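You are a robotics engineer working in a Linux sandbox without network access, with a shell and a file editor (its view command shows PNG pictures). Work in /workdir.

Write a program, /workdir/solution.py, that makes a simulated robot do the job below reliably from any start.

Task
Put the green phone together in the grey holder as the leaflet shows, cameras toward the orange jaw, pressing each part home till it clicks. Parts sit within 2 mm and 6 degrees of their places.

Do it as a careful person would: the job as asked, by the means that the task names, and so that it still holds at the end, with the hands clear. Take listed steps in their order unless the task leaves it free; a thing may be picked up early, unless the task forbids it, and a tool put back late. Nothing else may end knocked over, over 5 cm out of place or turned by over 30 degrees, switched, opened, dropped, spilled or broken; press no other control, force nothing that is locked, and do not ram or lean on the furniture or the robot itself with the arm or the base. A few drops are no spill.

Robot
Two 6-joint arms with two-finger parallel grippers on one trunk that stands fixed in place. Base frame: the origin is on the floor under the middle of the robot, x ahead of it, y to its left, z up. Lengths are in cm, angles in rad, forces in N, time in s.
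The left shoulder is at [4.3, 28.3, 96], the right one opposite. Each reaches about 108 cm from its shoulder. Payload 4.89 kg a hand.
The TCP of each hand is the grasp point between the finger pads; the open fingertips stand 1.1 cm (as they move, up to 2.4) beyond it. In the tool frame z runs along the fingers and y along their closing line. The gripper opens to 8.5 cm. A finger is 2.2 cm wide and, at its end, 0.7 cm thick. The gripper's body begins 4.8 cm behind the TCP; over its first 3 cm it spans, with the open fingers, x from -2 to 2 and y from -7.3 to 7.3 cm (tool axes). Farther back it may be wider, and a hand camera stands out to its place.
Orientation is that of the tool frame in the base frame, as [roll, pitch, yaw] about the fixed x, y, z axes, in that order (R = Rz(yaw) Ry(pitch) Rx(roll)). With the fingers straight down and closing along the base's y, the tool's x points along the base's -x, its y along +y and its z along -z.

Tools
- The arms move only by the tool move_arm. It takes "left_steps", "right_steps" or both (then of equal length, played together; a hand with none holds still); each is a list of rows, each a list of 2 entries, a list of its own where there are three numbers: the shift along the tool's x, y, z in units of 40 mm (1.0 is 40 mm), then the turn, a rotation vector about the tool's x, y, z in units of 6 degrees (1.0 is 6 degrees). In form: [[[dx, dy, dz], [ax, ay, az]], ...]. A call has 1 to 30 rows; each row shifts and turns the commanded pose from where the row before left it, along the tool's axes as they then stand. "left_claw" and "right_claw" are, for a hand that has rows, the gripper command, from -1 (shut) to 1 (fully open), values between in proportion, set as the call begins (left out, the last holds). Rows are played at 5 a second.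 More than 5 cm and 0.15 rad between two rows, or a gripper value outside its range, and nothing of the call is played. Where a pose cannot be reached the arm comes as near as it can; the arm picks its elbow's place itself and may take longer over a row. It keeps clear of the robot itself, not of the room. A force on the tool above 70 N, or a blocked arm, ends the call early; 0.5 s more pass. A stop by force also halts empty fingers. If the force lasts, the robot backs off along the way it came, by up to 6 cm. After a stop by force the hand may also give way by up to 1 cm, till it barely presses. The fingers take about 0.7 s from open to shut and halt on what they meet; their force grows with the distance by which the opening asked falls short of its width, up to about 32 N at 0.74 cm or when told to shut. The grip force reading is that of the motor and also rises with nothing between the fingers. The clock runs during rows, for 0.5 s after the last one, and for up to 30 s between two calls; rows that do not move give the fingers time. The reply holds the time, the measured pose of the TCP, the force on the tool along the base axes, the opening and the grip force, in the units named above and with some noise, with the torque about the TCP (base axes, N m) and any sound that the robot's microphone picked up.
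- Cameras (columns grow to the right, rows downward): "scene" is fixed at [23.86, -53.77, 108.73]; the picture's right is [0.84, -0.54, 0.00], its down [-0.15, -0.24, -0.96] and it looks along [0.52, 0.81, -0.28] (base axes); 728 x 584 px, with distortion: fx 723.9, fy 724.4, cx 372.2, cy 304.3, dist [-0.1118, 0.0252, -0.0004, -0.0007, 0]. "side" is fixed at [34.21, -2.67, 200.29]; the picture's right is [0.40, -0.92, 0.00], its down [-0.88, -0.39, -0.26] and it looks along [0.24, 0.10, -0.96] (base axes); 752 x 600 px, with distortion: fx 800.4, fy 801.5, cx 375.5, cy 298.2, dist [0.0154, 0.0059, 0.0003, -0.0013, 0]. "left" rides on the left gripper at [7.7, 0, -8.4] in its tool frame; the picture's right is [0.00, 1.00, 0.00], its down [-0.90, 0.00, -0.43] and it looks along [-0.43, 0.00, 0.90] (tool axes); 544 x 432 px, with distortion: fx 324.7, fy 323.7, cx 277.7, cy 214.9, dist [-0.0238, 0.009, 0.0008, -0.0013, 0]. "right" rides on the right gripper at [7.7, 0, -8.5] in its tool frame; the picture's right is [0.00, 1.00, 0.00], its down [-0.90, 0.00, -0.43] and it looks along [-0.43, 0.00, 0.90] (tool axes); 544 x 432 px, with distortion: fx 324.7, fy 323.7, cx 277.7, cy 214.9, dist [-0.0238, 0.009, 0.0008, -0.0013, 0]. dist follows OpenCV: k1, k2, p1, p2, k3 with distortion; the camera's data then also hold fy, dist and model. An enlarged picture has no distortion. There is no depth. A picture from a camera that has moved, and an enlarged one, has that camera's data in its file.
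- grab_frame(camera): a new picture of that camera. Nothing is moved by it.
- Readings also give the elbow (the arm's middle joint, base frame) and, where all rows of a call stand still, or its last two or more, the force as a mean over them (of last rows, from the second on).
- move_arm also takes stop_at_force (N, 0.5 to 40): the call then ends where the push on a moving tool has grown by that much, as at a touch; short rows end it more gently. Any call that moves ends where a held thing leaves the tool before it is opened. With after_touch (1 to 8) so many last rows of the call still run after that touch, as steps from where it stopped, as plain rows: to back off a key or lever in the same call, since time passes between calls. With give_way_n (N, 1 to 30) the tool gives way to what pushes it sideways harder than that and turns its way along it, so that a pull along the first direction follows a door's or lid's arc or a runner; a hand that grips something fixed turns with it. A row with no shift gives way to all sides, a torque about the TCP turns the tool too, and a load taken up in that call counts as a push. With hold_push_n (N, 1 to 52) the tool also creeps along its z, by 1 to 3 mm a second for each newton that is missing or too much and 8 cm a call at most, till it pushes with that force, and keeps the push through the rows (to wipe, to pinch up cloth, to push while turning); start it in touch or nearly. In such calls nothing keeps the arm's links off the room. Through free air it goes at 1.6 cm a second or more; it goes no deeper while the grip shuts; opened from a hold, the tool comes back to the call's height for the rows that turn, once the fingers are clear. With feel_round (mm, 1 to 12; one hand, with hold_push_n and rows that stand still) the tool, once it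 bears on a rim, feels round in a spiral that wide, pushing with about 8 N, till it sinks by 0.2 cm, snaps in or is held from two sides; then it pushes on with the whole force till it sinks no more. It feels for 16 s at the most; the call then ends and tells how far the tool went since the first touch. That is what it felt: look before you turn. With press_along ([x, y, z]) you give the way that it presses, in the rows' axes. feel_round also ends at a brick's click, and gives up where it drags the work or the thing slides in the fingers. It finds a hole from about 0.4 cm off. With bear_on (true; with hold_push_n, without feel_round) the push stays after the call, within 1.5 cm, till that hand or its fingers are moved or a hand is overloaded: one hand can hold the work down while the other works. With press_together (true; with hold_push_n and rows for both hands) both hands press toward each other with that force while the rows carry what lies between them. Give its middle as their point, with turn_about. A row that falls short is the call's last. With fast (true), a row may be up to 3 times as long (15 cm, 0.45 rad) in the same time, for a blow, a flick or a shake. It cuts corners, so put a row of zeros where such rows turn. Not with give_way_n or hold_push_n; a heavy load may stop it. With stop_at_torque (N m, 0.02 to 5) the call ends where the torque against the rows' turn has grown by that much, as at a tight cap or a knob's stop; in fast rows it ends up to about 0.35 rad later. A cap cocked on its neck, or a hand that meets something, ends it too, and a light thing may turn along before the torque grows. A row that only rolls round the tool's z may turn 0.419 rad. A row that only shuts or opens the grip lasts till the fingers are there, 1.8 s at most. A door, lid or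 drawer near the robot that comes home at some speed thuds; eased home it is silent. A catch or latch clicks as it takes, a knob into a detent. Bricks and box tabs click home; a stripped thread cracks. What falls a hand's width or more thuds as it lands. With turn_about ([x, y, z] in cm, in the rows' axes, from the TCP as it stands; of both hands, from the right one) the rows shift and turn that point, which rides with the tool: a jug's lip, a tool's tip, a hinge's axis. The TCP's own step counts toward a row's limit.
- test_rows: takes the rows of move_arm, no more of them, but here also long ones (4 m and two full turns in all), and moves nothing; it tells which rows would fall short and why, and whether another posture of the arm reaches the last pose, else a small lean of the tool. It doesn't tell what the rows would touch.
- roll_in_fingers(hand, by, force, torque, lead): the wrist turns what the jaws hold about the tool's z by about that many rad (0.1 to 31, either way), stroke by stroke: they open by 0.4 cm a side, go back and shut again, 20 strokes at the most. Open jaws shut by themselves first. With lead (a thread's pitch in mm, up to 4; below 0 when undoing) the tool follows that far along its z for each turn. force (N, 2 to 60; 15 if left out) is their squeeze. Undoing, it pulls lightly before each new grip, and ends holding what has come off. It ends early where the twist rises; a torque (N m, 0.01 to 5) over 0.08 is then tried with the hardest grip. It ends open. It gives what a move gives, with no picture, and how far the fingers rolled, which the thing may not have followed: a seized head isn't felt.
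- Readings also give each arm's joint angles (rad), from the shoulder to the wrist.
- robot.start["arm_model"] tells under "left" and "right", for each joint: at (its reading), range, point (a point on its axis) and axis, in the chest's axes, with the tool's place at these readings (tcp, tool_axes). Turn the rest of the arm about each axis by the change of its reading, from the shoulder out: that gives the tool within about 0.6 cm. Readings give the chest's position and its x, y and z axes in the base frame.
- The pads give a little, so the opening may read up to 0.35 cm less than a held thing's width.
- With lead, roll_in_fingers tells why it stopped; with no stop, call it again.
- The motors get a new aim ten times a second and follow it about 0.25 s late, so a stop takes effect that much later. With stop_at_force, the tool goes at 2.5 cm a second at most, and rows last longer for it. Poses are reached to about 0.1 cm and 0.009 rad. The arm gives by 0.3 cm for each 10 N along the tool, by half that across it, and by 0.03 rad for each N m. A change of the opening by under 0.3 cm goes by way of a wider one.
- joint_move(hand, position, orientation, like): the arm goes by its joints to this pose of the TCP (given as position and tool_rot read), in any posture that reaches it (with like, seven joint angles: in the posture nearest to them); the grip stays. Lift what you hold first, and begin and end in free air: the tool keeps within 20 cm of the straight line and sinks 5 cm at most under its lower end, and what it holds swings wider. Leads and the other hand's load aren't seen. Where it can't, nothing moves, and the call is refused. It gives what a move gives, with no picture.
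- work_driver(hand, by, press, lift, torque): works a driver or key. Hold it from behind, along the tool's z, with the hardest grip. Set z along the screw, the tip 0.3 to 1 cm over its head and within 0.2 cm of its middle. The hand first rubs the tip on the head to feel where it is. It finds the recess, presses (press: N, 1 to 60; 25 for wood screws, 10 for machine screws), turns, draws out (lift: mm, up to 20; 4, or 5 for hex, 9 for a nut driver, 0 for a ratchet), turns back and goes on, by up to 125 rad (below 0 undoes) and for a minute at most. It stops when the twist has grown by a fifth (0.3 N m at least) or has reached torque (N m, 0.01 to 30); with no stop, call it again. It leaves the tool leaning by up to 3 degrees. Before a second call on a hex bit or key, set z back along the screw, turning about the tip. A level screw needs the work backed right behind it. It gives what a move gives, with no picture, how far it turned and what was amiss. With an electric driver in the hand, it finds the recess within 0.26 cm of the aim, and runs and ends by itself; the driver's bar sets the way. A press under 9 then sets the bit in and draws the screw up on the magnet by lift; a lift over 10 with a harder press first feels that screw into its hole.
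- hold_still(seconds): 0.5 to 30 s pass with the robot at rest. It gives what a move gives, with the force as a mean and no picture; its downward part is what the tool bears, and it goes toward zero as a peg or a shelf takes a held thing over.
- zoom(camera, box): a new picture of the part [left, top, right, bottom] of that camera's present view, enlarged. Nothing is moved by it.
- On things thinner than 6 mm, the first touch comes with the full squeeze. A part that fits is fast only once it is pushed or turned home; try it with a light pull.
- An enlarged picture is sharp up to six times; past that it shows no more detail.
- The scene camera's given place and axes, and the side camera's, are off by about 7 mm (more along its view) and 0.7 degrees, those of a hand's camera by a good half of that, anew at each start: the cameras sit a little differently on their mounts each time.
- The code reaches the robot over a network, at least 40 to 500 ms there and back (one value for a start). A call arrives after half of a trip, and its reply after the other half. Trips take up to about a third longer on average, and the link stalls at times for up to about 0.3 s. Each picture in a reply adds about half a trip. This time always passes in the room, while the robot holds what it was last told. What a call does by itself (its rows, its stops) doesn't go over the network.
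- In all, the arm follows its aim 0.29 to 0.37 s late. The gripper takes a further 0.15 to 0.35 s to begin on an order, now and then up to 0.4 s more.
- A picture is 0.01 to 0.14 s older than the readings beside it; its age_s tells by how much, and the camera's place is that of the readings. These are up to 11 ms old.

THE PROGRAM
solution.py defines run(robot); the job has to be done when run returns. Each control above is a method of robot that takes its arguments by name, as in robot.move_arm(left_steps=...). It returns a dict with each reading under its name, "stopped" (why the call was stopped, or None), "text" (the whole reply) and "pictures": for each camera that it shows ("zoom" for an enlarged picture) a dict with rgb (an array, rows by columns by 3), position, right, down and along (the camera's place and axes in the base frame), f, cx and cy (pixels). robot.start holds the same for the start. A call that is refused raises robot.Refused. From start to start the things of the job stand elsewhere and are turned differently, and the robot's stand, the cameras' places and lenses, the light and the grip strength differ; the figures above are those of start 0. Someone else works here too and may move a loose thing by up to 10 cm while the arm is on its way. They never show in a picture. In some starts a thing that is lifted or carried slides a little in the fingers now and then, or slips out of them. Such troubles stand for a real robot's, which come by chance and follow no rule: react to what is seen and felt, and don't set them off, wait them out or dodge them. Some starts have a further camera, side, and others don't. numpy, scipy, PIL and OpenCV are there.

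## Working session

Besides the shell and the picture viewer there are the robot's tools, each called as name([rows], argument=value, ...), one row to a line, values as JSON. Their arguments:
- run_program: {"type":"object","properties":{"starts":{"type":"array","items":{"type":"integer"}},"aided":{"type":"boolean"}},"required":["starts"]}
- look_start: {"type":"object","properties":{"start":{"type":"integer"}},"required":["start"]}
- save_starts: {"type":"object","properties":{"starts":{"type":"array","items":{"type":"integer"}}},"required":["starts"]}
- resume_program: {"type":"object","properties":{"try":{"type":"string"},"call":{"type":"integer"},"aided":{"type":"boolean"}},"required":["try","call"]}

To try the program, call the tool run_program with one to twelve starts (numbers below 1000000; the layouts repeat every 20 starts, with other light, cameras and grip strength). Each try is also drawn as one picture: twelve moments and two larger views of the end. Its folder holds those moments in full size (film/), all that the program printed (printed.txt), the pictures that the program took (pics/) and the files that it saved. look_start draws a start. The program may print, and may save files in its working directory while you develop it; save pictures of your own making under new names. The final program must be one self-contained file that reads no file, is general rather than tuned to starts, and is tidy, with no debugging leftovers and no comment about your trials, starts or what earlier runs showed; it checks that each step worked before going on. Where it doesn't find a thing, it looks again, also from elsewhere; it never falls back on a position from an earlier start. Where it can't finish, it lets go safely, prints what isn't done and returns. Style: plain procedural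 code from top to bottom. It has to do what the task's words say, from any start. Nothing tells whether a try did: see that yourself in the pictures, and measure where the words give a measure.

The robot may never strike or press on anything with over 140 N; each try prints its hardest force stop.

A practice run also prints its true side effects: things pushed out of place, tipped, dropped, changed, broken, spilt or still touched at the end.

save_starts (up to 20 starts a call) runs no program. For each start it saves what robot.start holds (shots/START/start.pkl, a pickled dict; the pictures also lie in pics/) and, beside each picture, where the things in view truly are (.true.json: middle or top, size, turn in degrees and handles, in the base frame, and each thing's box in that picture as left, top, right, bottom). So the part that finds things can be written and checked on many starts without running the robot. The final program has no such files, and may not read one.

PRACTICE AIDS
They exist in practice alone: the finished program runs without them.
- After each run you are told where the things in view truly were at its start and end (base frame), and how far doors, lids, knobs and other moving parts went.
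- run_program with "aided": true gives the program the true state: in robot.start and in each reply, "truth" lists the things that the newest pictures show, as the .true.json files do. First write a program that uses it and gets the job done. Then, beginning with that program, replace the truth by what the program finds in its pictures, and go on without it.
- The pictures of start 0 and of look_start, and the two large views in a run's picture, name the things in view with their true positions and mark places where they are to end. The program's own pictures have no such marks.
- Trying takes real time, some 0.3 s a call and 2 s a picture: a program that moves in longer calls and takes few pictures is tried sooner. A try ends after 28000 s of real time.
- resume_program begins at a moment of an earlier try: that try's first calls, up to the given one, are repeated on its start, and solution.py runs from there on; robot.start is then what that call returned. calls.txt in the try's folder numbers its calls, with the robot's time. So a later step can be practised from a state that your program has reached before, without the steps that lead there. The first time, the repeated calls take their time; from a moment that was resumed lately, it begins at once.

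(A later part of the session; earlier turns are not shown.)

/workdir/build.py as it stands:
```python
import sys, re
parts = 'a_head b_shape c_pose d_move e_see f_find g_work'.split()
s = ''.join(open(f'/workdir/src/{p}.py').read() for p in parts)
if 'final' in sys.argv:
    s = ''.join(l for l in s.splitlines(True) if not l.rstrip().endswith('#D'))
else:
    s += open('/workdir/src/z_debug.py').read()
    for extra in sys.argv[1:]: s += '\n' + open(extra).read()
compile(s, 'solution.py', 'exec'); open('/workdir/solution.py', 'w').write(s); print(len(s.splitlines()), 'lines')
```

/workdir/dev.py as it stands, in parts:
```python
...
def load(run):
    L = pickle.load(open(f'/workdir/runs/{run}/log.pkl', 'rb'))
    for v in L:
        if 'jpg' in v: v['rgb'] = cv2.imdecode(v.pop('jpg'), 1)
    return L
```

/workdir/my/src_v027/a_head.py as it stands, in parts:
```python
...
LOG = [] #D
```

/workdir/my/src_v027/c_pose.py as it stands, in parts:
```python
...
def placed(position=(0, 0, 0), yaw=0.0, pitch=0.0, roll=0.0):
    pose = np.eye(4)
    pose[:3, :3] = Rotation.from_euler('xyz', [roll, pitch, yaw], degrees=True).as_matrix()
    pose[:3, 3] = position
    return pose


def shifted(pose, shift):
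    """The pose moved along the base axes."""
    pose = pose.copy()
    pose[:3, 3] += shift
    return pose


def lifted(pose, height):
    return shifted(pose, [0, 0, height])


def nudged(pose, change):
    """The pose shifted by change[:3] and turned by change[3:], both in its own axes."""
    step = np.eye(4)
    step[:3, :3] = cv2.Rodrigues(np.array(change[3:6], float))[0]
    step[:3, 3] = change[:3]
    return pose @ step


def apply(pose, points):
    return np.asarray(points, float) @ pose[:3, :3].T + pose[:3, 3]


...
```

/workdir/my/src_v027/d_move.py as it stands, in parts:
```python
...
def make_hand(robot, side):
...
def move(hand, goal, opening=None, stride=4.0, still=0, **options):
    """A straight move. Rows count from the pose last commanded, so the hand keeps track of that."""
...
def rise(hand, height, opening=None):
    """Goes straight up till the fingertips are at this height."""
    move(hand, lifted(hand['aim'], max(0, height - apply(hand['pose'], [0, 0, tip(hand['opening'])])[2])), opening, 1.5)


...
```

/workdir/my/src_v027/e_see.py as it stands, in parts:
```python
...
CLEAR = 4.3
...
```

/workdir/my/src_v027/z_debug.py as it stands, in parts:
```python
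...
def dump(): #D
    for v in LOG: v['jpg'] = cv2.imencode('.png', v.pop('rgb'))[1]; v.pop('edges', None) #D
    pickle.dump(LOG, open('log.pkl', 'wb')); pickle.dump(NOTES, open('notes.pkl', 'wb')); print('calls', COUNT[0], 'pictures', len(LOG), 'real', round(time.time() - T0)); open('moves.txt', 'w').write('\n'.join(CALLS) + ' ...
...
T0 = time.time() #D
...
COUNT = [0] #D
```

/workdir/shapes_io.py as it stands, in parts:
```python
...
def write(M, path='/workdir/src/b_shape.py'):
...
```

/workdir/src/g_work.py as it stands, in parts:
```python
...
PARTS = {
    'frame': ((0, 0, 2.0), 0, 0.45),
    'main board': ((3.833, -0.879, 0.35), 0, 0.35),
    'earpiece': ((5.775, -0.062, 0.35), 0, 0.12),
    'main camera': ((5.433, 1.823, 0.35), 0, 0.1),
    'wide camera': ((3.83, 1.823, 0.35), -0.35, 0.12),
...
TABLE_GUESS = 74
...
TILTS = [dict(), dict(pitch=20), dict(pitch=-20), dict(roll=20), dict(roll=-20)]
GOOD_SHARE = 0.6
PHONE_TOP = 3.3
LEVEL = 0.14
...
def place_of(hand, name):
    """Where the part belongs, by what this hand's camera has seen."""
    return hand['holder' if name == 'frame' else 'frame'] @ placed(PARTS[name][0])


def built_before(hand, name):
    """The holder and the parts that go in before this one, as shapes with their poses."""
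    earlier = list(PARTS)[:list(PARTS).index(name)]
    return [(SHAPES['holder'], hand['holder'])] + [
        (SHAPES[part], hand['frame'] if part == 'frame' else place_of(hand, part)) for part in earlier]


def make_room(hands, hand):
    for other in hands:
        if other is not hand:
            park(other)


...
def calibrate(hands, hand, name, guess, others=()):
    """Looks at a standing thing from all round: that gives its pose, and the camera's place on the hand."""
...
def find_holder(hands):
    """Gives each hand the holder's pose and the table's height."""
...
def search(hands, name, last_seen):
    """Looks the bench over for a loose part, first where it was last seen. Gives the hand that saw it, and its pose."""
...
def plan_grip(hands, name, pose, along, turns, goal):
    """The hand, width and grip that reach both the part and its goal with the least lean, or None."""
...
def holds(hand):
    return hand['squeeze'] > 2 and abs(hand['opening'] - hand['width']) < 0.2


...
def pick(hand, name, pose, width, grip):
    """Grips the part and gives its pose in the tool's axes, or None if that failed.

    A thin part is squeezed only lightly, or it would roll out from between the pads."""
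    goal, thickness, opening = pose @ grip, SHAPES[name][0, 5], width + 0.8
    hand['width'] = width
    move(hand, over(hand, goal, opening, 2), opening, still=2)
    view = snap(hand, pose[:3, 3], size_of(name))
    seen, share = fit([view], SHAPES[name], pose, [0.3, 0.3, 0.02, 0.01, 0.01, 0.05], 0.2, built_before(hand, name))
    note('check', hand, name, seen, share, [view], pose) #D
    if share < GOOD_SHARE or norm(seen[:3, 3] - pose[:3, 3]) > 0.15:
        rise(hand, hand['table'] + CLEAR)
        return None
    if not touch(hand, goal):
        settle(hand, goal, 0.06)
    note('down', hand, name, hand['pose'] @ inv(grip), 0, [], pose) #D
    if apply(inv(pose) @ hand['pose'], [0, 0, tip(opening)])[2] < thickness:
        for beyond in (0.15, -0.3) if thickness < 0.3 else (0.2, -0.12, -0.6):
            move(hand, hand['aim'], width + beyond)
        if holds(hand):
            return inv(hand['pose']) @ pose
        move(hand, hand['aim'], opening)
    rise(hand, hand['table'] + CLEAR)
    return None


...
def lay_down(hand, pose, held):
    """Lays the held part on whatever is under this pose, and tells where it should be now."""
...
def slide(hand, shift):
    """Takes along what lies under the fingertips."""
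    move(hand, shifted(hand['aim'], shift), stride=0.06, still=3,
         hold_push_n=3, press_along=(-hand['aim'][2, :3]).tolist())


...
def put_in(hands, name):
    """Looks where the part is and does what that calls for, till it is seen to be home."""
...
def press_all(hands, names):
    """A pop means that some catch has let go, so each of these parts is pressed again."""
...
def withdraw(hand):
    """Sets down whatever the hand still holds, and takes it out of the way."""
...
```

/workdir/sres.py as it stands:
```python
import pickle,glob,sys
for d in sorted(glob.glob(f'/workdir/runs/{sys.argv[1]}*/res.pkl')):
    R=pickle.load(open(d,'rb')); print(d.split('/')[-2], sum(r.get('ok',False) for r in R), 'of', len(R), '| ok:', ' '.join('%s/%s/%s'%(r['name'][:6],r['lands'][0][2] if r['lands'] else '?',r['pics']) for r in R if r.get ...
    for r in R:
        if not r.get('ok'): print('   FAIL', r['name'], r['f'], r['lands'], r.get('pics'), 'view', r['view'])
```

run_program(starts=[1,43], aided=true)

```text
start 1: the program ran to its end; ended at 518 s after 330 calls; force stops 0; side effects: none; picture: runs/028_start1/film.png
truly, at the start (base frame, cm): bare phone frame middle [68.1, 12.0, 75.5], turned -90.0 degrees; main board middle [62.9, -13.8, 75.4], turned -92.0 degrees; main camera middle [73.9, -13.4, 75.5], turned -92.0 degrees; earpiece middle [68.3, -23.8, 75.4], turned -92.0 degrees; wide camera middle [68.5, -18.4, 75.5], turned -92.0 degrees; usb board middle [73.5, -24.0, 75.4], turned -92.0 degrees; vibration motor middle [73.7, -18.6, 75.4], turned -92.0 degrees; loudspeaker middle [68.7, -13.2, 75.5], turned -92.0 degrees; slim battery middle [75.4, 20.5, 75.4], turned -90.0 degrees; board cover middle [62.6, -21.8, 75.3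], turned -92.0 degrees; port cover middle [57.6, -18.0, 75.3], turned -92.0 degrees; green back shell middle [62.4, 20.4, 75.0], turned -90.0 degrees; small parts mat middle [65.9, -18.3, 74.6], turned -92.0 degrees; large parts mat middle [68.1, 16.2, 74.6], turned -90.0 degrees; red tape gun middle [72.4, 40.4, 76.9], turned 10.0 degrees; green phone leaflet middle [90.8, 4.2, 88.5], turned -86.0 degrees
truly, at the end (base frame, cm): bare phone frame middle [68.1, 12.0, 75.5], turned -90.0 degrees; main board middle [62.9, -13.8, 75.4], turned -92.0 degrees; main camera middle [73.9, -13.4, 75.5], turned -92.0 degrees; earpiece middle [68.3, -23.8, 75.4], turned -92.0 degrees; wide camera middle [68.5, -18.4, 75.5], turned -92.0 degrees; usb board middle [73.5, -24.0, 75.4], turned -92.0 degrees; vibration motor middle [73.7, -18.6, 75.4], turned -92.0 degrees; loudspeaker middle [68.7, -13.2, 75.5], turned -92.0 degrees; slim battery middle [75.4, 20.5, 75.4], turned -90.0 degrees; board cover middle [54.9, -0.8, 74.1], turned -87.0 degrees; port cover middle [57.9, -1.1, 74.1], turned -88.0 degrees; green back shell middle [62.4, 20.4, 75.0], turned -90.0 degrees; red tape gun middle [72.4, 40.4, 76.9], turned 10.0 degrees; brown return carton right bottom flap middle [61.3, 60.0, 74.4], turned to -0.0 degrees (shut 90.0, open 0.0); brown return carton back bottom flap middle [60.9, 63.0, 75.1], turned to 0.0 degrees (shut 90.0, open 0.0); brown return carton right wall middle [69.0, 60.0, 74.4], turned to 2.0 degrees (shut 90.0, open 0.0)
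truly, parts that move: light switch rocker turns from -7 (shut) to 7 (open) degrees: 7 at the start, 7 to 7 on the way, 7 at the end; brown return carton right bottom flap turns from 90 (shut) to 0 (open) degrees: -0 at the start, -0 to -0 on the way, -0 at the end; brown return carton back bottom flap turns from 90 (shut) to 0 (open) degrees: 0 at the start, 0 to 0 on the way, 0 at the end; brown return carton right wall turns from 90 (shut) to 0 (open) degrees: 2 at the start, 2 to 2 on the way, 2 at the end
t cover sink 0.25 (0.22, -0.12) -- (np.float64(-0.11), 2.5, 5, 8, np.float64(0.07)) after -0.2 0.1 0
   port cover sink 0.5 (0.15, -0.3) -- (np.float64(-0.25), 3.0, 10, 17, np.float64(0.23)) after -0.31 0.1 0
   port cover sink 0.5 (0.22, -0.12) -- (np.float64(-0.12), 4.5, 10, 14, np.float64(0.12)) after 0.14 0.1 0
   port cover sink 0 (0.15, -0.3) -- (np.float64(-0.37), 0.1, 1, 7, np.float64(0.27)) after -0.37 0.0 0
   port cover sink 0 (0.22, -0.12) -- (np.float64(-0.17), 0.1, 0, 5, np.float64(0.14)) after -0.17 0.1 0
   port cover sink 0.25 (0.15, -0.3) -- (np.float64(-0.31), 0.8, 3, 11, np.float64(0.25)) after -0.31 0.1 0
   port cover sink 0.25 (0.22, -0.12) -- (np.float64(-0.08), 4.3, 9, 8, np.float64(0.1)) after -0.15 0.0 0
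   port cover sink 0.5 (0.15, -0.3) -- (np.float64(-0.32), 2.1, 12, 17, np.float64(0.26)) after -0.34 0.0 0
   port cover sink 0.5 (0.22, -0.12) -- (np.float64(-0.01), 4.7, 11, 13, np.float64(0.07)) after -0.16 0.1 0
   board cover sink 0 (0.15, -0.3) -- (np.float64(-0.28), 3.5, 1, 8, np.float64(0.26)) after -0.36 0.1 0
   board cover sink 0 (0.22, -0.12) -- (np.float64(-0.12), 0.3, 0, 4, np.float64(0.16)) after -0.12 0.1 0
   board cover sink 0.25 (0.15, -0.3) -- (np.float64(-0.18), 6.0, 5, 9, np.float64(0.25)) after -0.35 0.1 0
   board cover sink 0.25 (0.22, -0.12) -- (np.float64(-0.12), 3.5, 5, 8, np.float64(0.1)) after -0.2 0.1 0
   board cover sink 0.5 (0.15, -0.3) -- (np.float64(-0.25), 3.6, 9, 17, np.float64(0.25)) after -0.34 0.0 0
   board cover sink 0.5 (0.22, -0.12) -- (np.float64(-0.09), 4.3, 12, 15, np.float64(0.11)) after -0.16 0.2 0
   board cover sink 0 (0.15, -0.3) -- (np.float64(-0.29), 2.6, 0, 7, np.float64(0.29)) after -0.34 0.1 0
   board cover sink 0 (0.22, -0.12) OK (np.float64(-0.06), 2.9, 0, 4, np.float64(0.11)) after -0.06 2.7 0
   board cover sink 0.25 (0.15, -0.3) -- (np.float64(-0.27), 0.6, 5, 12, np.float64(0.24)) after -0.34 0.1 0
   board cover sink 0.25 (0.22, -0.12) -- (np.float64(-0.1), 2.0, 6, 8, np.float64(0.11)) after -0.13 0.1 0
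   board cover sink 0.5 (0.15, -0.3) -- (np.float64(-0.3), 3.1, 12, 17, np.float64(0.24)) after -0.36 0.1 0
   board cover sink 0.5 (0.22, -0.12) -- (np.float64(-0.09), 2.8, 11, 12, np.float64(0.1)) after -0.18 0.0 0
{'stop_at_force': 10} stopped in row 22 (right hand): the force on the tool changed by as much as was asked; the commanded pose now lies on the row's line, as far along as the tool got [0.5, -1.0, 0.2] [0.667 0.819 2.55 ]
calls 237 pictures 69 real 589

start 43: the program ran to its end; ended at 572 s after 344 calls; force stops 0; side effects: none; picture: runs/028_start43/film.png
truly, at the start (base frame, cm): bare phone frame middle [80.7, 11.0, 75.5], turned -87.0 degrees; main board middle [79.0, -11.0, 75.4], turned -95.0 degrees; main camera middle [90.0, -11.2, 75.5], turned -95.0 degrees; earpiece middle [83.9, -21.3, 75.4], turned -95.0 degrees; wide camera middle [84.4, -15.9, 75.5], turned -95.0 degrees; usb board middle [89.0, -21.7, 75.4], turned -95.0 degrees; vibration motor middle [89.5, -16.4, 75.4], turned -95.0 degrees; loudspeaker middle [84.8, -10.7, 75.5], turned -95.0 degrees; slim battery middle [87.7, 19.7, 75.4], turned -87.0 degrees; board cover middle [78.2, -18.9, 75.3], turned -95.0 degrees; port cover middle [73.4, -14.9, 75.3], turned -95.0 degrees; green back shell middle [74.7, 19.1, 75.0], turned -87.0 degrees; small parts mat middle [81.8, -15.7, 74.6], turned -95.0 degrees; large parts mat middle [80.5, 15.2, 74.6], turned -87.0 degrees
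truly, at the end (base frame, cm): bare phone frame middle [80.7, 11.0, 75.5], turned -87.0 degrees; main board middle [79.0, -11.0, 75.4], turned -95.0 degrees; main camera middle [90.0, -11.2, 75.5], turned -95.0 degrees; earpiece middle [83.9, -21.3, 75.4], turned -95.0 degrees; wide camera middle [84.4, -15.9, 75.5], turned -95.0 degrees; usb board middle [89.0, -21.7, 75.4], turned -95.0 degrees; vibration motor middle [89.5, -16.4, 75.4], turned -95.0 degrees; loudspeaker middle [84.8, -10.7, 75.5], turned -95.0 degrees; slim battery middle [87.7, 19.7, 75.4], turned -87.0 degrees; board cover middle [64.3, -1.4, 74.1], turned -89.0 degrees; port cover middle [68.0, -1.4, 74.1], turned -89.0 degrees; green back shell middle [74.7, 19.1, 75.0], turned -87.0 degrees; brown return carton right bottom flap middle [71.3, 60.0, 74.4], turned to -0.0 degrees (shut 90.0, open 0.0); brown return carton back bottom flap middle [70.9, 63.0, 75.1], turned to 0.0 degrees (shut 90.0, open 0.0); red tape gun middle [82.4, 40.4, 76.9], turned 10.0 degrees; brown return carton right wall middle [79.0, 60.0, 74.4], turned to 2.0 degrees (shut 90.0, open 0.0)
truly, parts that move: light switch rocker turns from -7 (shut) to 7 (open) degrees: 7 at the start, 7 to 7 on the way, 7 at the end; brown return carton right bottom flap turns from 90 (shut) to 0 (open) degrees: -0 at the start, -0 to -0 on the way, -0 at the end; brown return carton back bottom flap turns from 90 (shut) to 0 (open) degrees: 0 at the start, 0 to 0 on the way, 0 at the end; brown return carton right wall turns from 90 (shut) to 0 (open) degrees: 2 at the start, 2 to 2 on the way, 2 at the end
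rt cover sink 0.25 (0.22, -0.12) -- (np.float64(-0.13), 0.3, 5, 7, np.float64(0.09)) after -0.17 0.2 0
   port cover sink 0.5 (0.15, -0.3) -- (np.float64(-0.28), 2.1, 10, 15, np.float64(0.23)) after -0.36 0.0 0
   port cover sink 0.5 (0.22, -0.12) OK (np.float64(0.01), 4.0, 10, 14, np.float64(0.07)) after 0.01 2.8 0
   port cover sink 0 (0.15, -0.3) -- (np.float64(-0.26), 3.1, 1, 6, np.float64(0.18)) after 0.84 1.7 0
   port cover sink 0 (0.22, -0.12) OK (np.float64(0.03), 2.4, 0, 4, np.float64(0.06)) after 0.03 2.6 0
   port cover sink 0.25 (0.15, -0.3) -- (np.float64(-0.35), 1.2, 4, 12, np.float64(0.27)) after -0.37 0.1 0
   port cover sink 0.25 (0.22, -0.12) OK (np.float64(-0.03), 5.0, 4, 7, np.float64(0.08)) after -0.03 4.5 1
   port cover sink 0.5 (0.15, -0.3) -- (np.float64(-0.29), 0.0, 10, 3, np.float64(0.29)) after -0.29 0.0 0
   port cover sink 0.5 (0.22, -0.12) -- (np.float64(-0.03), 2.2, 9, 13, np.float64(0.1)) after -0.11 0.0 0
   board cover sink 0 (0.15, -0.3) -- (np.float64(-0.25), 0.2, 1, 7, np.float64(0.28)) after -0.25 0.0 0
   board cover sink 0 (0.22, -0.12) -- (np.float64(-0.09), 0.6, 0, 4, np.float64(0.12)) after -0.12 0.0 0
   board cover sink 0.25 (0.15, -0.3) -- (np.float64(-0.28), 2.3, 6, 10, np.float64(0.27)) after -0.29 0.1 0
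   board cover sink 0.25 (0.22, -0.12) -- (np.float64(-0.05), 1.5, 4, 6, np.float64(0.09)) after -0.07 0.0 0
   board cover sink 0.5 (0.15, -0.3) -- (np.float64(-0.15), 5.1, 10, 12, np.float64(0.13)) after -0.3 0.1 0
   board cover sink 0.5 (0.22, -0.12) -- (np.float64(-0.11), 2.2, 11, 12, np.float64(0.11)) after -0.13 0.0 0
   board cover sink 0 (0.15, -0.3) -- (np.float64(-0.33), 0.8, 1, 7, np.float64(0.3)) after -0.39 0.1 0
   board cover sink 0 (0.22, -0.12) -- (np.float64(-0.14), 0.7, 1, 5, np.float64(0.12)) after -0.14 0.1 0
   board cover sink 0.25 (0.15, -0.3) -- (np.float64(-0.25), 1.9, 6, 10, np.float64(0.27)) after -0.33 0.0 0
   board cover sink 0.25 (0.22, -0.12) -- (np.float64(-0.1), 2.1, 4, 8, np.float64(0.12)) after -0.16 0.0 0
   board cover sink 0.5 (0.15, -0.3) -- (np.float64(-0.21), 3.7, 10, 16, np.float64(0.26)) after -0.29 0.0 0
   board cover sink 0.5 (0.22, -0.12) OK (np.float64(-0.02), 3.8, 11, 13, np.float64(0.12)) after -0.02 3.6 0
{'stop_at_force': 10} stopped in row 21 (right hand): the force on the tool changed by as much as was asked; the commanded pose now lies on the row's line, as far along as the tool got [1.3, -0.7, 1.1] [0.62  0.81  2.536]
calls 251 pictures 69 real 640
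```

```bash
cd /workdir; python3 - <<'E'
p='src/g_work.py'; s=open(p).read()
old=s[s.index("    if apply(inv(pose) @ hand['pose'], [0, 0, tip(opening)])[2] < thickness:"):s.index("        if holds(hand):\n            return inv(hand['pose']) @ pose")]
new='''    level = apply(inv(pose) @ hand['pose'], [0, 0, tip(opening)])[2]
    if level < thickness:
        for beyond in (0.2, -0.12, -0.6) if thickness > 0.3 else (0.15, -0.3) if level < -0.25 else (0.2, -0.12):
            move(hand, hand['aim'], width + beyond)
'''
s=s.replace(old,new)
s=s.replace('''    A thin part is squeezed only lightly, or it would roll out from between the pads."""''','''    A thin part is squeezed only lightly, or it would roll out from between the pads; all the more at their very tips."""''')
s=s.replace('''    move(hand, shifted(hand['aim'], shift), stride=0.06, still=3,
         hold_push_n=3''','''    move(hand, shifted(hand['aim'], shift), stride=0.06, still=3, stop_at_force=12,
         hold_push_n=3''')
open(p,'w').write(s)
E
python3 - <<'E'
import pickle,glob,numpy as np
from numpy.linalg import inv
# how deep do the fingertips get in ordinary picks of thin parts?
import importlib.util
def tip(o): return 2.43 - 5.7 * (1 - np.sqrt(1 - ((o - 1.16) / 11.4) ** 2))
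W={'main board':3.438,'usb board':2.96,'board cover':3.446,'port cover':2.96}
for name in W:
    out=[]
    for d in sorted(glob.glob('/workdir/runs/02[45]_*')):
        for n in pickle.load(open(d+'/notes.pkl','rb')):
            if n['kind']=='down' and n['name']==name:
                out.append((inv(n['ref'])@n['tool']@[0,0,tip(W[name]+.8),1])[2])
    print(name,np.sort(out).round(2))
E
```

```text
main board [-0.31 -0.31 -0.3  -0.3  -0.3  -0.29 -0.29 -0.29 -0.28 -0.27 -0.27 -0.26
 -0.25 -0.25 -0.25 -0.24 -0.24 -0.22 -0.22 -0.21 -0.21 -0.2  -0.2 ]
usb board [-0.33 -0.32 -0.32 -0.31 -0.31 -0.31 -0.3  -0.3  -0.3  -0.28 -0.28 -0.27
 -0.26 -0.26 -0.25 -0.25 -0.24 -0.24 -0.24 -0.23 -0.21 -0.2 ]
board cover [-0.32 -0.31 -0.3  -0.3  -0.29 -0.28 -0.27 -0.27 -0.27 -0.27 -0.26 -0.25
 -0.25 -0.25 -0.25 -0.24 -0.23 -0.23 -0.22 -0.22 -0.21 -0.2 ]
port cover [-0.33 -0.31 -0.31 -0.31 -0.31 -0.3  -0.3  -0.29 -0.28 -0.28 -0.27 -0.27
 -0.26 -0.26 -0.24 -0.24 -0.23 -0.23 -0.23 -0.22 -0.2  -0.2   0.02]
```

```bash
cd /workdir; python3 - <<'E'
p='src/g_work.py'; s=open(p).read()
s=s.replace('''        for beyond in (0.2, -0.12, -0.6) if thickness > 0.3 else (0.15, -0.3) if level < -0.25 else (0.2, -0.12):
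''','''        for beyond in FIRM_SQUEEZE if thickness > 0.3 else LIGHT_SQUEEZE if level < -0.14 else TIP_SQUEEZE:
''')
s=s.replace('''    A thin part is squeezed only lightly, or it would roll out from between the pads; all the more at their very tips."""''','''    A thin part rolls out of a firm squeeze, above all where it lies flat and only the very tips get beside it."""''')
s=s.replace('''GOOD_SHARE = 0.6
''','''# The steps by which the fingers shut, each as the opening less the part's width.
FIRM_SQUEEZE, LIGHT_SQUEEZE, TIP_SQUEEZE = (0.2, -0.12, -0.6), (0.15, -0.3), (0.2, -0.12)
GOOD_SHARE = 0.6
''')
open(p,'w').write(s)
E
cat > exp19.py <<'E'
RES = []; LEFT = {}; PATH = {}; real_set_down = set_down; real_note = note; CAP = [1e18]
KEY = {'frame': 'phone frame'}
def note(kind, *a):
    real_note(kind, *a)
    if kind in ('scout', 'lies') and time.time() > CAP[0]: raise RuntimeError('time cap')
def truth_of(hand, name):
    r = hand['robot'].grab_frame(camera=hand['side']); COUNT[0] += 1
    return [((np.array(t['centre']) - hand['holder'][:3, 3]).round(1).tolist(), round(t['yaw'] + 90), t['tilt']) for t in r.get('truth', []) if KEY.get(name, name) in t['name']]
def set_down(hand, name, held):
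    LEFT.setdefault(name, 1)
    if LEFT[name] == 0 or name == 'back shell' or time.time() - T0 > 3000: return real_set_down(hand, name, held)
    LEFT[name] -= 1
    place = place_of(hand, name); rise(hand, place[2, 3] + 1.3)
    a, b = hand['aim'] @ held, lifted(place, 1.3 + PARTS[name][2]); f = RNG.uniform(0.15, 0.85)
    mid = nudged(a, np.r_[0, 0, 0, f * Rotation.from_matrix(a[:3, :3].T @ b[:3, :3]).as_rotvec()]); mid[:3, 3] = a[:3, 3] + f * (b[:3, 3] - a[:3, 3])
    if not holds(hand): LEFT[name] += 1; return False
    move(hand, mid @ inv(held), stride=2.5)
    move(hand, hand['aim'], hand['width'] + 0.3, still=1)
    RES.append(dict(name=name, f=round(f, 2), lands=truth_of(hand, name), view=len(LOG)))
    note('drop', hand, name, hand['pose'] @ held, f, [])
    if RES[-1]['lands'] and RES[-1]['lands'][0][2] > 60: raise RuntimeError('upside down')
    return False
def reverse_shell(hands):
    name = 'back shell'; target = RNG.uniform(150, 210)
    for goal_yaw, turn in ((100, 0), (target, 180)):
        hand, pose = search(hands, name, None)
        goal = placed(pose[:3, 3], goal_yaw)
        plan = plan_grip(hands, name, pose, 0, (turn,), goal)
        if plan is None: print('cannot reverse'); return
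        hand, width, grip = plan; make_room(hands, hand)
        held = pick(hand, name, pose, width, grip)
        if held is None: print('reverse pick failed'); return
        lay_down(hand, goal, held)
    RES.append(dict(name=name, f=0, lands=truth_of(hand, name), view=len(LOG))); print('shell', RES[-1]['lands'])
def run(robot):
    global RNG
    RNG = np.random.default_rng(int(abs(robot.start['right_wrist_force'][0]) * 1000 + abs(robot.start['left_wrist_force'][1]) * 77 + robot.start['left_position'][0] * 100))
    hands = [make_hand(robot, side) for side in ('left', 'right')]
    for hand in hands: hand['table'] = TABLE_GUESS
    done = []
    try:
        find_holder(hands)
        for name in PARTS:
            CAP[0] = time.time() + 480
            try:
                if name == 'back shell': reverse_shell(hands); CAP[0] = time.time() + 480
                pose = put_in(hands, name); done.append(name); ok = True
            except RuntimeError as e:
                ok = False; print(name, e)
                for hand in hands: rise(hand, hand['table'] + CLEAR)
            if RES and RES[-1]['name'] == name: RES[-1].update(ok=ok, pics=len(LOG) - RES[-1]['view'])
            CAP[0] = 1e18
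            if name == 'frame':
                if not ok: break
                for hand in hands: hand['frame'] = calibrate(hands, hand, name, pose, built_before(hand, name))
            if any(hand['popped'] for hand in hands): print('pop at', name); press_all(hands, done)
    except Exception: traceback.print_exc()
    for hand in hands: withdraw(hand)
    pickle.dump(RES, open('res.pkl', 'wb')); dump()
E
python3 build.py exp19.py
```

```text
1158 lines
```

run_program(starts=[1,43,45,47,50], aided=true)

```text
start 1: the program ran to its end; ended at 1226 s after 846 calls; force stops 0; side effects: none; picture: runs/029_start1/film.png
truly, at the start (base frame, cm): bare phone frame middle [68.1, 12.0, 75.5], turned -90.0 degrees; main board middle [62.9, -13.8, 75.4], turned -92.0 degrees; main camera middle [73.9, -13.4, 75.5], turned -92.0 degrees; earpiece middle [68.3, -23.8, 75.4], turned -92.0 degrees; wide camera middle [68.5, -18.4, 75.5], turned -92.0 degrees; usb board middle [73.5, -24.0, 75.4], turned -92.0 degrees; vibration motor middle [73.7, -18.6, 75.4], turned -92.0 degrees; loudspeaker middle [68.7, -13.2, 75.5], turned -92.0 degrees; slim battery middle [75.4, 20.5, 75.4], turned -90.0 degrees; board cover middle [62.6, -21.8, 75.3], turned -92.0 degrees; port cover middle [57.6, -18.0, 75.3], turned -92.0 degrees; green back shell middle [62.4, 20.4, 75.0], turned -90.0 degrees; small parts mat middle [65.9, -18.3, 74.6], turned -92.0 degrees; large parts mat middle [68.1, 16.2, 74.6], turned -90.0 degrees; red tape gun middle [72.4, 40.4, 76.9], turned 10.0 degrees; green phone leaflet middle [90.8, 4.2, 88.5], turned -86.0 degrees
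truly, at the end (base frame, cm): bare phone frame middle [70.0, 0.0, 76.3], turned -90.0 degrees; main board middle [73.8, -0.9, 76.5], turned -90.0 degrees; main camera middle [75.4, 1.8, 76.6], turned -90.0 degrees; earpiece middle [75.8, -0.1, 76.6], turned -90.0 degrees; wide camera middle [73.8, 1.8, 76.6], turned -91.0 degrees; usb board middle [73.0, -15.2, 74.6], turned -57.0 degrees; vibration motor middle [65.6, 1.6, 76.6], turned -90.0 degrees; loudspeaker middle [67.8, -8.0, 74.3], turned 86.0 degrees; slim battery middle [69.3, 0.0, 76.6], turned -90.0 degrees; board cover middle [73.8, -0.9, 76.8], turned -90.0 degrees; port cover middle [64.4, 1.1, 76.8], turned -89.0 degrees; green back shell middle [70.0, 0.0, 76.8], turned -90.0 degrees; red tape gun middle [72.4, 40.4, 76.9], turned 10.0 degrees; brown return carton right bottom flap middle [61.3, 60.0, 74.4], turned to -0.0 degrees (shut 90.0, open 0.0); brown return carton back bottom flap middle [60.9, 63.0, 75.1], turned to 0.0 degrees (shut 90.0, open 0.0); small parts mat middle [66.0, -18.3, 74.6], turned -92.0 degrees
truly, parts that move: light switch rocker turns from -7 (shut) to 7 (open) degrees: 7 at the start, 7 to 7 on the way, 7 at the end; brown return carton right bottom flap turns from 90 (shut) to 0 (open) degrees: -0 at the start, -0 to -0 on the way, -0 at the end; brown return carton back bottom flap turns from 90 (shut) to 0 (open) degrees: 0 at the start, 0 to 0 on the way, 0 at the end; brown return carton right wall turns from 90 (shut) to 0 (open) degrees: 2 at the start, 2 to 2 on the way, 2 at the end
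usb board upside down
loudspeaker upside down
shell [([-7.4, 20.5, 1.0], 182, 0)]
calls 621 pictures 225 real 1684

start 43: the program ran to its end; ended at 2367 s after 1436 calls; force stops 0; side effects: none; picture: runs/029_start43/film.png
truly, at the start (base frame, cm): bare phone frame middle [80.7, 11.0, 75.5], turned -87.0 degrees; main board middle [79.0, -11.0, 75.4], turned -95.0 degrees; main camera middle [90.0, -11.2, 75.5], turned -95.0 degrees; earpiece middle [83.9, -21.3, 75.4], turned -95.0 degrees; wide camera middle [84.4, -15.9, 75.5], turned -95.0 degrees; usb board middle [89.0, -21.7, 75.4], turned -95.0 degrees; vibration motor middle [89.5, -16.4, 75.4], turned -95.0 degrees; loudspeaker middle [84.8, -10.7, 75.5], turned -95.0 degrees; slim battery middle [87.7, 19.7, 75.4], turned -87.0 degrees; board cover middle [78.2, -18.9, 75.3], turned -95.0 degrees; port cover middle [73.4, -14.9, 75.3], turned -95.0 degrees; green back shell middle [74.7, 19.1, 75.0], turned -87.0 degrees; small parts mat middle [81.8, -15.7, 74.6], turned -95.0 degrees; large parts mat middle [80.5, 15.2, 74.6], turned -87.0 degrees
truly, at the end (base frame, cm): bare phone frame middle [80.0, 0.0, 76.3], turned -90.0 degrees; main board middle [83.8, -0.9, 76.5], turned -90.0 degrees; main camera middle [85.4, 1.8, 76.6], turned -90.0 degrees; earpiece middle [85.8, -0.1, 76.6], turned -89.0 degrees; wide camera middle [83.8, 1.8, 76.6], turned -90.0 degrees; usb board middle [74.4, 1.1, 76.5], turned -90.0 degrees; vibration motor middle [80.4, -6.7, 74.2], turned 91.0 degrees; loudspeaker middle [74.9, -1.6, 76.6], turned -90.0 degrees; slim battery middle [82.7, 14.1, 74.6], turned -78.0 degrees; board cover middle [79.7, -17.7, 74.5], turned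 -90.0 degrees; port cover middle [69.0, -5.8, 74.1], turned -90.0 degrees; green back shell middle [80.0, 0.0, 76.8], turned -90.0 degrees; red tape gun middle [82.4, 40.4, 76.9], turned 10.0 degrees; large parts mat middle [79.7, 22.1, 74.6], turned -78.0 degrees; brown return carton right wall middle [79.0, 60.0, 74.4], turned to 2.0 degrees (shut 90.0, open 0.0); brown return carton back wall middle [79.0, 63.0, 75.1], turned to 178.0 degrees (shut 90.0, open 0.0)
truly, parts that move: light switch rocker turns from -7 (shut) to 7 (open) degrees: 7 at the start, 7 to 7 on the way, 7 at the end; brown return carton right bottom flap turns from 90 (shut) to 0 (open) degrees: -0 at the start, -0 to -0 on the way, -0 at the end; brown return carton back bottom flap turns from 90 (shut) to 0 (open) degrees: 0 at the start, 0 to 0 on the way, 0 at the end; brown return carton right wall turns from 90 (shut) to 0 (open) degrees: 2 at the start, 2 to 2 on the way, 2 at the end; brown return carton back wall turns from 90 (shut) to 0 (open) degrees: 178 at the start, 178 to 178 on the way, 178 at the end
vibration motor upside down
battery time cap
board cover time cap
port cover time cap
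shell [([-6.5, 24.5, 1.2], 186, 8)]
calls 1007 pictures 429 real 2903

start 45: the program ran to its end; ended at 1656 s after 1050 calls; force stops 0; side effects: none; picture: runs/029_start45/film.png
truly, at the start (base frame, cm): bare phone frame middle [84.3, 5.4, 75.5], turned -93.0 degrees; main board middle [82.1, -16.1, 75.4], turned -97.0 degrees; main camera middle [93.1, -16.6, 75.5], turned -97.0 degrees; earpiece middle [86.7, -26.5, 75.4], turned -97.0 degrees; wide camera middle [87.4, -21.1, 75.5], turned -97.0 degrees; usb board middle [91.9, -27.1, 75.4], turned -97.0 degrees; vibration motor middle [92.5, -21.7, 75.4], turned -97.0 degrees; loudspeaker middle [87.9, -16.0, 75.5], turned -97.0 degrees; slim battery middle [92.1, 13.5, 75.4], turned -93.0 degrees; board cover middle [81.2, -24.0, 75.3], turned -97.0 degrees; port cover middle [76.4, -19.9, 75.3], turned -97.0 degrees; green back shell middle [76.1, 19.8, 74.6], turned -81.0 degrees; large parts mat middle [84.5, 9.6, 74.6], turned -93.0 degrees; small parts mat middle [84.8, -20.8, 74.6], turned -97.0 degrees; red tape gun middle [87.4, 35.4, 76.9], turned 10.0 degrees
truly, at the end (base frame, cm): bare phone frame middle [85.0, -5.0, 76.3], turned -90.0 degrees; main board middle [82.6, -12.0, 74.5], turned 101.0 degrees; main camera middle [90.4, -3.2, 76.6], turned -91.0 degrees; earpiece middle [89.5, -21.1, 74.6], turned -84.0 degrees; wide camera middle [88.4, -12.6, 74.5], turned 89.0 degrees; usb board middle [80.5, -11.9, 74.5], turned 99.0 degrees; vibration motor middle [80.6, -3.4, 76.6], turned -90.0 degrees; loudspeaker middle [80.0, -6.6, 76.6], turned -90.0 degrees; slim battery middle [84.3, -5.0, 76.6], turned -90.0 degrees; board cover middle [81.9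, -8.7, 74.7], turned -10.0 degrees; port cover middle [79.4, -3.9, 76.8], turned -93.0 degrees; green back shell middle [85.0, -5.0, 76.8], turned -90.0 degrees; brown return carton right bottom flap middle [76.3, 55.0, 74.4], turned to -0.0 degrees (shut 90.0, open 0.0); brown return carton back bottom flap middle [75.9, 58.0, 75.1], turned to 0.0 degrees (shut 90.0, open 0.0); brown return carton right wall middle [84.0, 55.0, 74.4], turned to 2.0 degrees (shut 90.0, open 0.0); red tape gun middle [87.4, 35.4, 76.9], turned 10.0 degrees
truly, parts that move: light switch rocker turns from -7 (shut) to 7 (open) degrees: 7 at the start, 7 to 7 on the way, 7 at the end; brown return carton right wall turns from 90 (shut) to 0 (open) degrees: 2 at the start, 2 to 2 on the way, 2 at the end; brown return carton back wall turns from 90 (shut) to 0 (open) degrees: 178 at the start, 178 to 178 on the way, 178 at the end; brown return carton right bottom flap turns from 90 (shut) to 0 (open) degrees: -0 at the start, -0 to -0 on the way, -0 at the end; brown return carton back bottom flap turns from 90 (shut) to 0 (open) degrees: 0 at the start, 0 to 0 on the way, 0 at the end
main board upside down
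earpiece upside down
wide camera upside down
usb board upside down
board cover time cap
reverse pick failed
calls 741 pictures 309 real 2171

start 47: the program ran to its end; ended at 2879 s after 1705 calls; force stops 0; side effects: none; picture: runs/029_start47/film.png
truly, at the start (base frame, cm): bare phone frame middle [80.5, 11.8, 75.5], turned -90.0 degrees; main board middle [74.7, -9.5, 75.4], turned -86.0 degrees; main camera middle [85.6, -8.0, 75.5], turned -86.0 degrees; earpiece middle [81.1, -18.9, 75.4], turned -86.0 degrees; wide camera middle [80.8, -13.5, 75.5], turned -86.0 degrees; usb board middle [86.3, -18.5, 75.4], turned -86.0 degrees; vibration motor middle [86.0, -13.2, 75.4], turned -86.0 degrees; loudspeaker middle [80.5, -8.3, 75.5], turned -86.0 degrees; slim battery middle [87.9, 20.2, 75.4], turned -90.0 degrees; board cover middle [75.2, -17.4, 75.3], turned -86.0 degrees; port cover middle [69.8, -14.2, 75.3], turned -86.0 degrees; green back shell middle [67.0, 12.1, 74.6], turned -175.0 degrees; small parts mat middle [78.2, -13.6, 74.6], turned -86.0 degrees; large parts mat middle [80.5, 16.0, 74.6], turned -90.0 degrees
truly, at the end (base frame, cm): bare phone frame middle [80.0, 0.0, 76.3], turned -90.0 degrees; main board middle [83.8, -1.7, 76.7], turned -91.0 degrees; main camera middle [85.4, 1.8, 76.6], turned -90.0 degrees; earpiece middle [85.8, -0.1, 76.6], turned -90.0 degrees; wide camera middle [83.8, 1.8, 76.6], turned -92.0 degrees; usb board middle [81.7, -12.6, 75.0], turned -100.0 degrees; vibration motor middle [75.6, 1.6, 76.6], turned -90.0 degrees; loudspeaker middle [79.8, -12.4, 75.1], turned -80.0 degrees; slim battery middle [79.3, 0.0, 76.6], turned -90.0 degrees; board cover middle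 [83.8, -0.9, 77.0], turned -89.0 degrees; port cover middle [71.7, -6.4, 74.1], turned -87.0 degrees; green back shell middle [66.0, 9.4, 74.6], turned 76.0 degrees; large parts mat middle [80.5, 16.0, 74.6], turned -90.0 degrees; small parts mat middle [78.1, -16.1, 74.6], turned -88.0 degrees; green phone leaflet middle [101.9, 0.0, 88.5], turned -90.0 degrees; red tape gun middle [82.4, 40.4, 76.9], turned 10.0 degrees
truly, parts that move: light switch rocker turns from -7 (shut) to 7 (open) degrees: 7 at the start, 7 to 7 on the way, 7 at the end; brown return carton right bottom flap turns from 90 (shut) to 0 (open) degrees: -0 at the start, -0 to -0 on the way, -0 at the end; brown return carton back bottom flap turns from 90 (shut) to 0 (open) degrees: 0 at the start, 0 to 0 on the way, 0 at the end; brown return carton right wall turns from 90 (shut) to 0 (open) degrees: 2 at the start, 2 to 2 on the way, 2 at the end; brown return carton back wall turns from 90 (shut) to 0 (open) degrees: 178 at the start, 178 to 178 on the way, 178 at the end
main board time cap
usb board upside down
loudspeaker the loudspeaker was not found
pop at board cover
port cover time cap
pop at port cover
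back shell the back shell was not found
pop at back shell
calls 1224 pictures 481 real 3711

start 50: the program ran to its end; ended at 1491 s after 987 calls; force stops 0; side effects: none; picture: runs/029_start50/film.png
truly, at the start (base frame, cm): bare phone frame middle [72.4, 22.2, 75.5], turned -92.0 degrees; main board middle [68.7, -3.7, 75.4], turned -94.0 degrees; main camera middle [79.7, -3.8, 75.5], turned -94.0 degrees; earpiece middle [73.8, -13.9, 75.4], turned -94.0 degrees; wide camera middle [74.2, -8.6, 75.5], turned -94.0 degrees; usb board middle [78.9, -14.3, 75.4], turned -94.0 degrees; vibration motor middle [79.3, -8.9, 75.4], turned -94.0 degrees; loudspeaker middle [74.5, -3.4, 75.5], turned -94.0 degrees; slim battery middle [80.0, 30.4, 75.4], turned -92.0 degrees; board cover middle [68.1, -11.7, 75.3], turned -94.0 degrees; port cover middle [63.2, -7.7, 75.3], turned -94.0 degrees; green back shell middle [67.0, 30.8, 75.0], turned -92.0 degrees; large parts mat middle [72.5, 26.4, 74.6], turned -92.0 degrees; red tape gun middle [77.4, 50.4, 76.9], turned 10.0 degrees; small parts mat middle [71.6, -8.4, 74.6], turned -94.0 degrees; green phone leaflet middle [96.9, 15.6, 88.5], turned -88.0 degrees
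truly, at the end (base frame, cm): bare phone frame middle [75.0, 10.0, 76.3], turned -90.0 degrees; main board middle [78.8, 9.1, 76.5], turned -90.0 degrees; main camera middle [80.0, 1.2, 74.3], turned 89.0 degrees; earpiece middle [80.8, 9.9, 76.6], turned -90.0 degrees; wide camera middle [78.8, 11.8, 76.6], turned -90.0 degrees; usb board middle [70.7, 5.5, 74.7], turned -92.0 degrees; vibration motor middle [70.6, 11.6, 76.6], turned -90.0 degrees; loudspeaker middle [69.9, 8.4, 76.6], turned -91.0 degrees; slim battery middle [74.3, 10.0, 76.6], turned -90.0 degrees; board cover middle [78.8, 9.1, 76.8], turned -91.0 degrees; port cover middle [69.4, 11.1, 76.8], turned -90.0 degrees; green back shell middle [75.0, 10.0, 76.8], turned -90.0 degrees; large parts mat middle [72.5, 26.4, 74.6], turned -91.0 degrees; red tape gun middle [77.4, 50.4, 76.9], turned 10.0 degrees
main camera upside down
usb board upside down
shell [([-8.1, 20.9, 0.9], 181, 0)]
calls 717 pictures 270 real 1957
```

```bash
cd /workdir; python3 sres.py 029 | cut -c1-260
```

```text
029_start1 10 of 12 | ok: frame/22/17 main b/9/13 earpie/0/11 main c/0/14 wide c/0/17 vibrat/13/8 batter/11/35 board /24/12 port c/0/9 back s/0/12
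   FAIL usb board 0.39 [([3.0, -15.2, 0.6], 33, 180)] 0 view 121
   FAIL loudspeaker 0.27 [([-2.2, -8.0, 0.3], 176, 180)] 0 view 137
029_start43 8 of 12 | ok: frame/5/8 main b/8/16 earpie/0/8 main c/0/26 wide c/0/8 usb bo/0/23 loudsp/14/16 back s/8/18
   FAIL vibration motor 0.66 [([-0.0, -6.6, 0.3], 175, 168)] 0 view 146
   FAIL battery 0.66 [([2.2, 6.7, 0.6], 3, 10)] 66 view 170
   FAIL board cover 0.18 [([-0.8, -15.9, 0.4], -2, 0)] 71 view 240
   FAIL port cover 0.61 [([-5.9, -5.8, 0.0], -3, 0)] 88 view 315
029_start45 6 of 11 | ok: frame/22/14 main c/0/23 vibrat/8/8 loudsp/10/19 batter/0/10 port c/10/65
   FAIL main board 0.7 [([0.1, -6.7, 0.4], 175, 172)] 0 view 47
   FAIL earpiece 0.27 [([4.5, -15.9, 0.6], 6, 180)] 0 view 51
   FAIL wide camera 0.66 [([3.4, -7.6, 0.5], 182, 162)] 0 view 82
   FAIL usb board 0.84 [([-3.9, -6.3, 0.4], 189, 171)] 0 view 86
   FAIL board cover 0.84 [([0.7, -4.6, 1.5], 64, 26)] 79 view 139
029_start47 7 of 10 | ok: frame/2/55 earpie/0/8 main c/3/8 wide c/0/30 vibrat/0/29 batter/17/23 board /22/43
   FAIL main board 0.37 [([-1.0, -6.2, 1.2], -19, 30)] 64 view 88
   FAIL usb board 0.38 [([1.8, -12.6, 1.0], -10, 90)] 0 view 214
   FAIL port cover 0.56 [([-7.5, -6.4, 0.1], 0, 0)] 74 view 383
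029_start50 10 of 12 | ok: frame/12/12 main b/0/18 earpie/0/10 wide c/0/28 vibrat/18/10 loudsp/0/16 batter/6/63 board /21/16 port c/0/10 back s/0/10
   FAIL main camera 0.2 [([5.0, -8.7, 0.2], 179, 180)] 0 view 81
   FAIL usb board 0.84 [([-4.1, -3.2, 2.0], 0, 63)] 0 view 117
```

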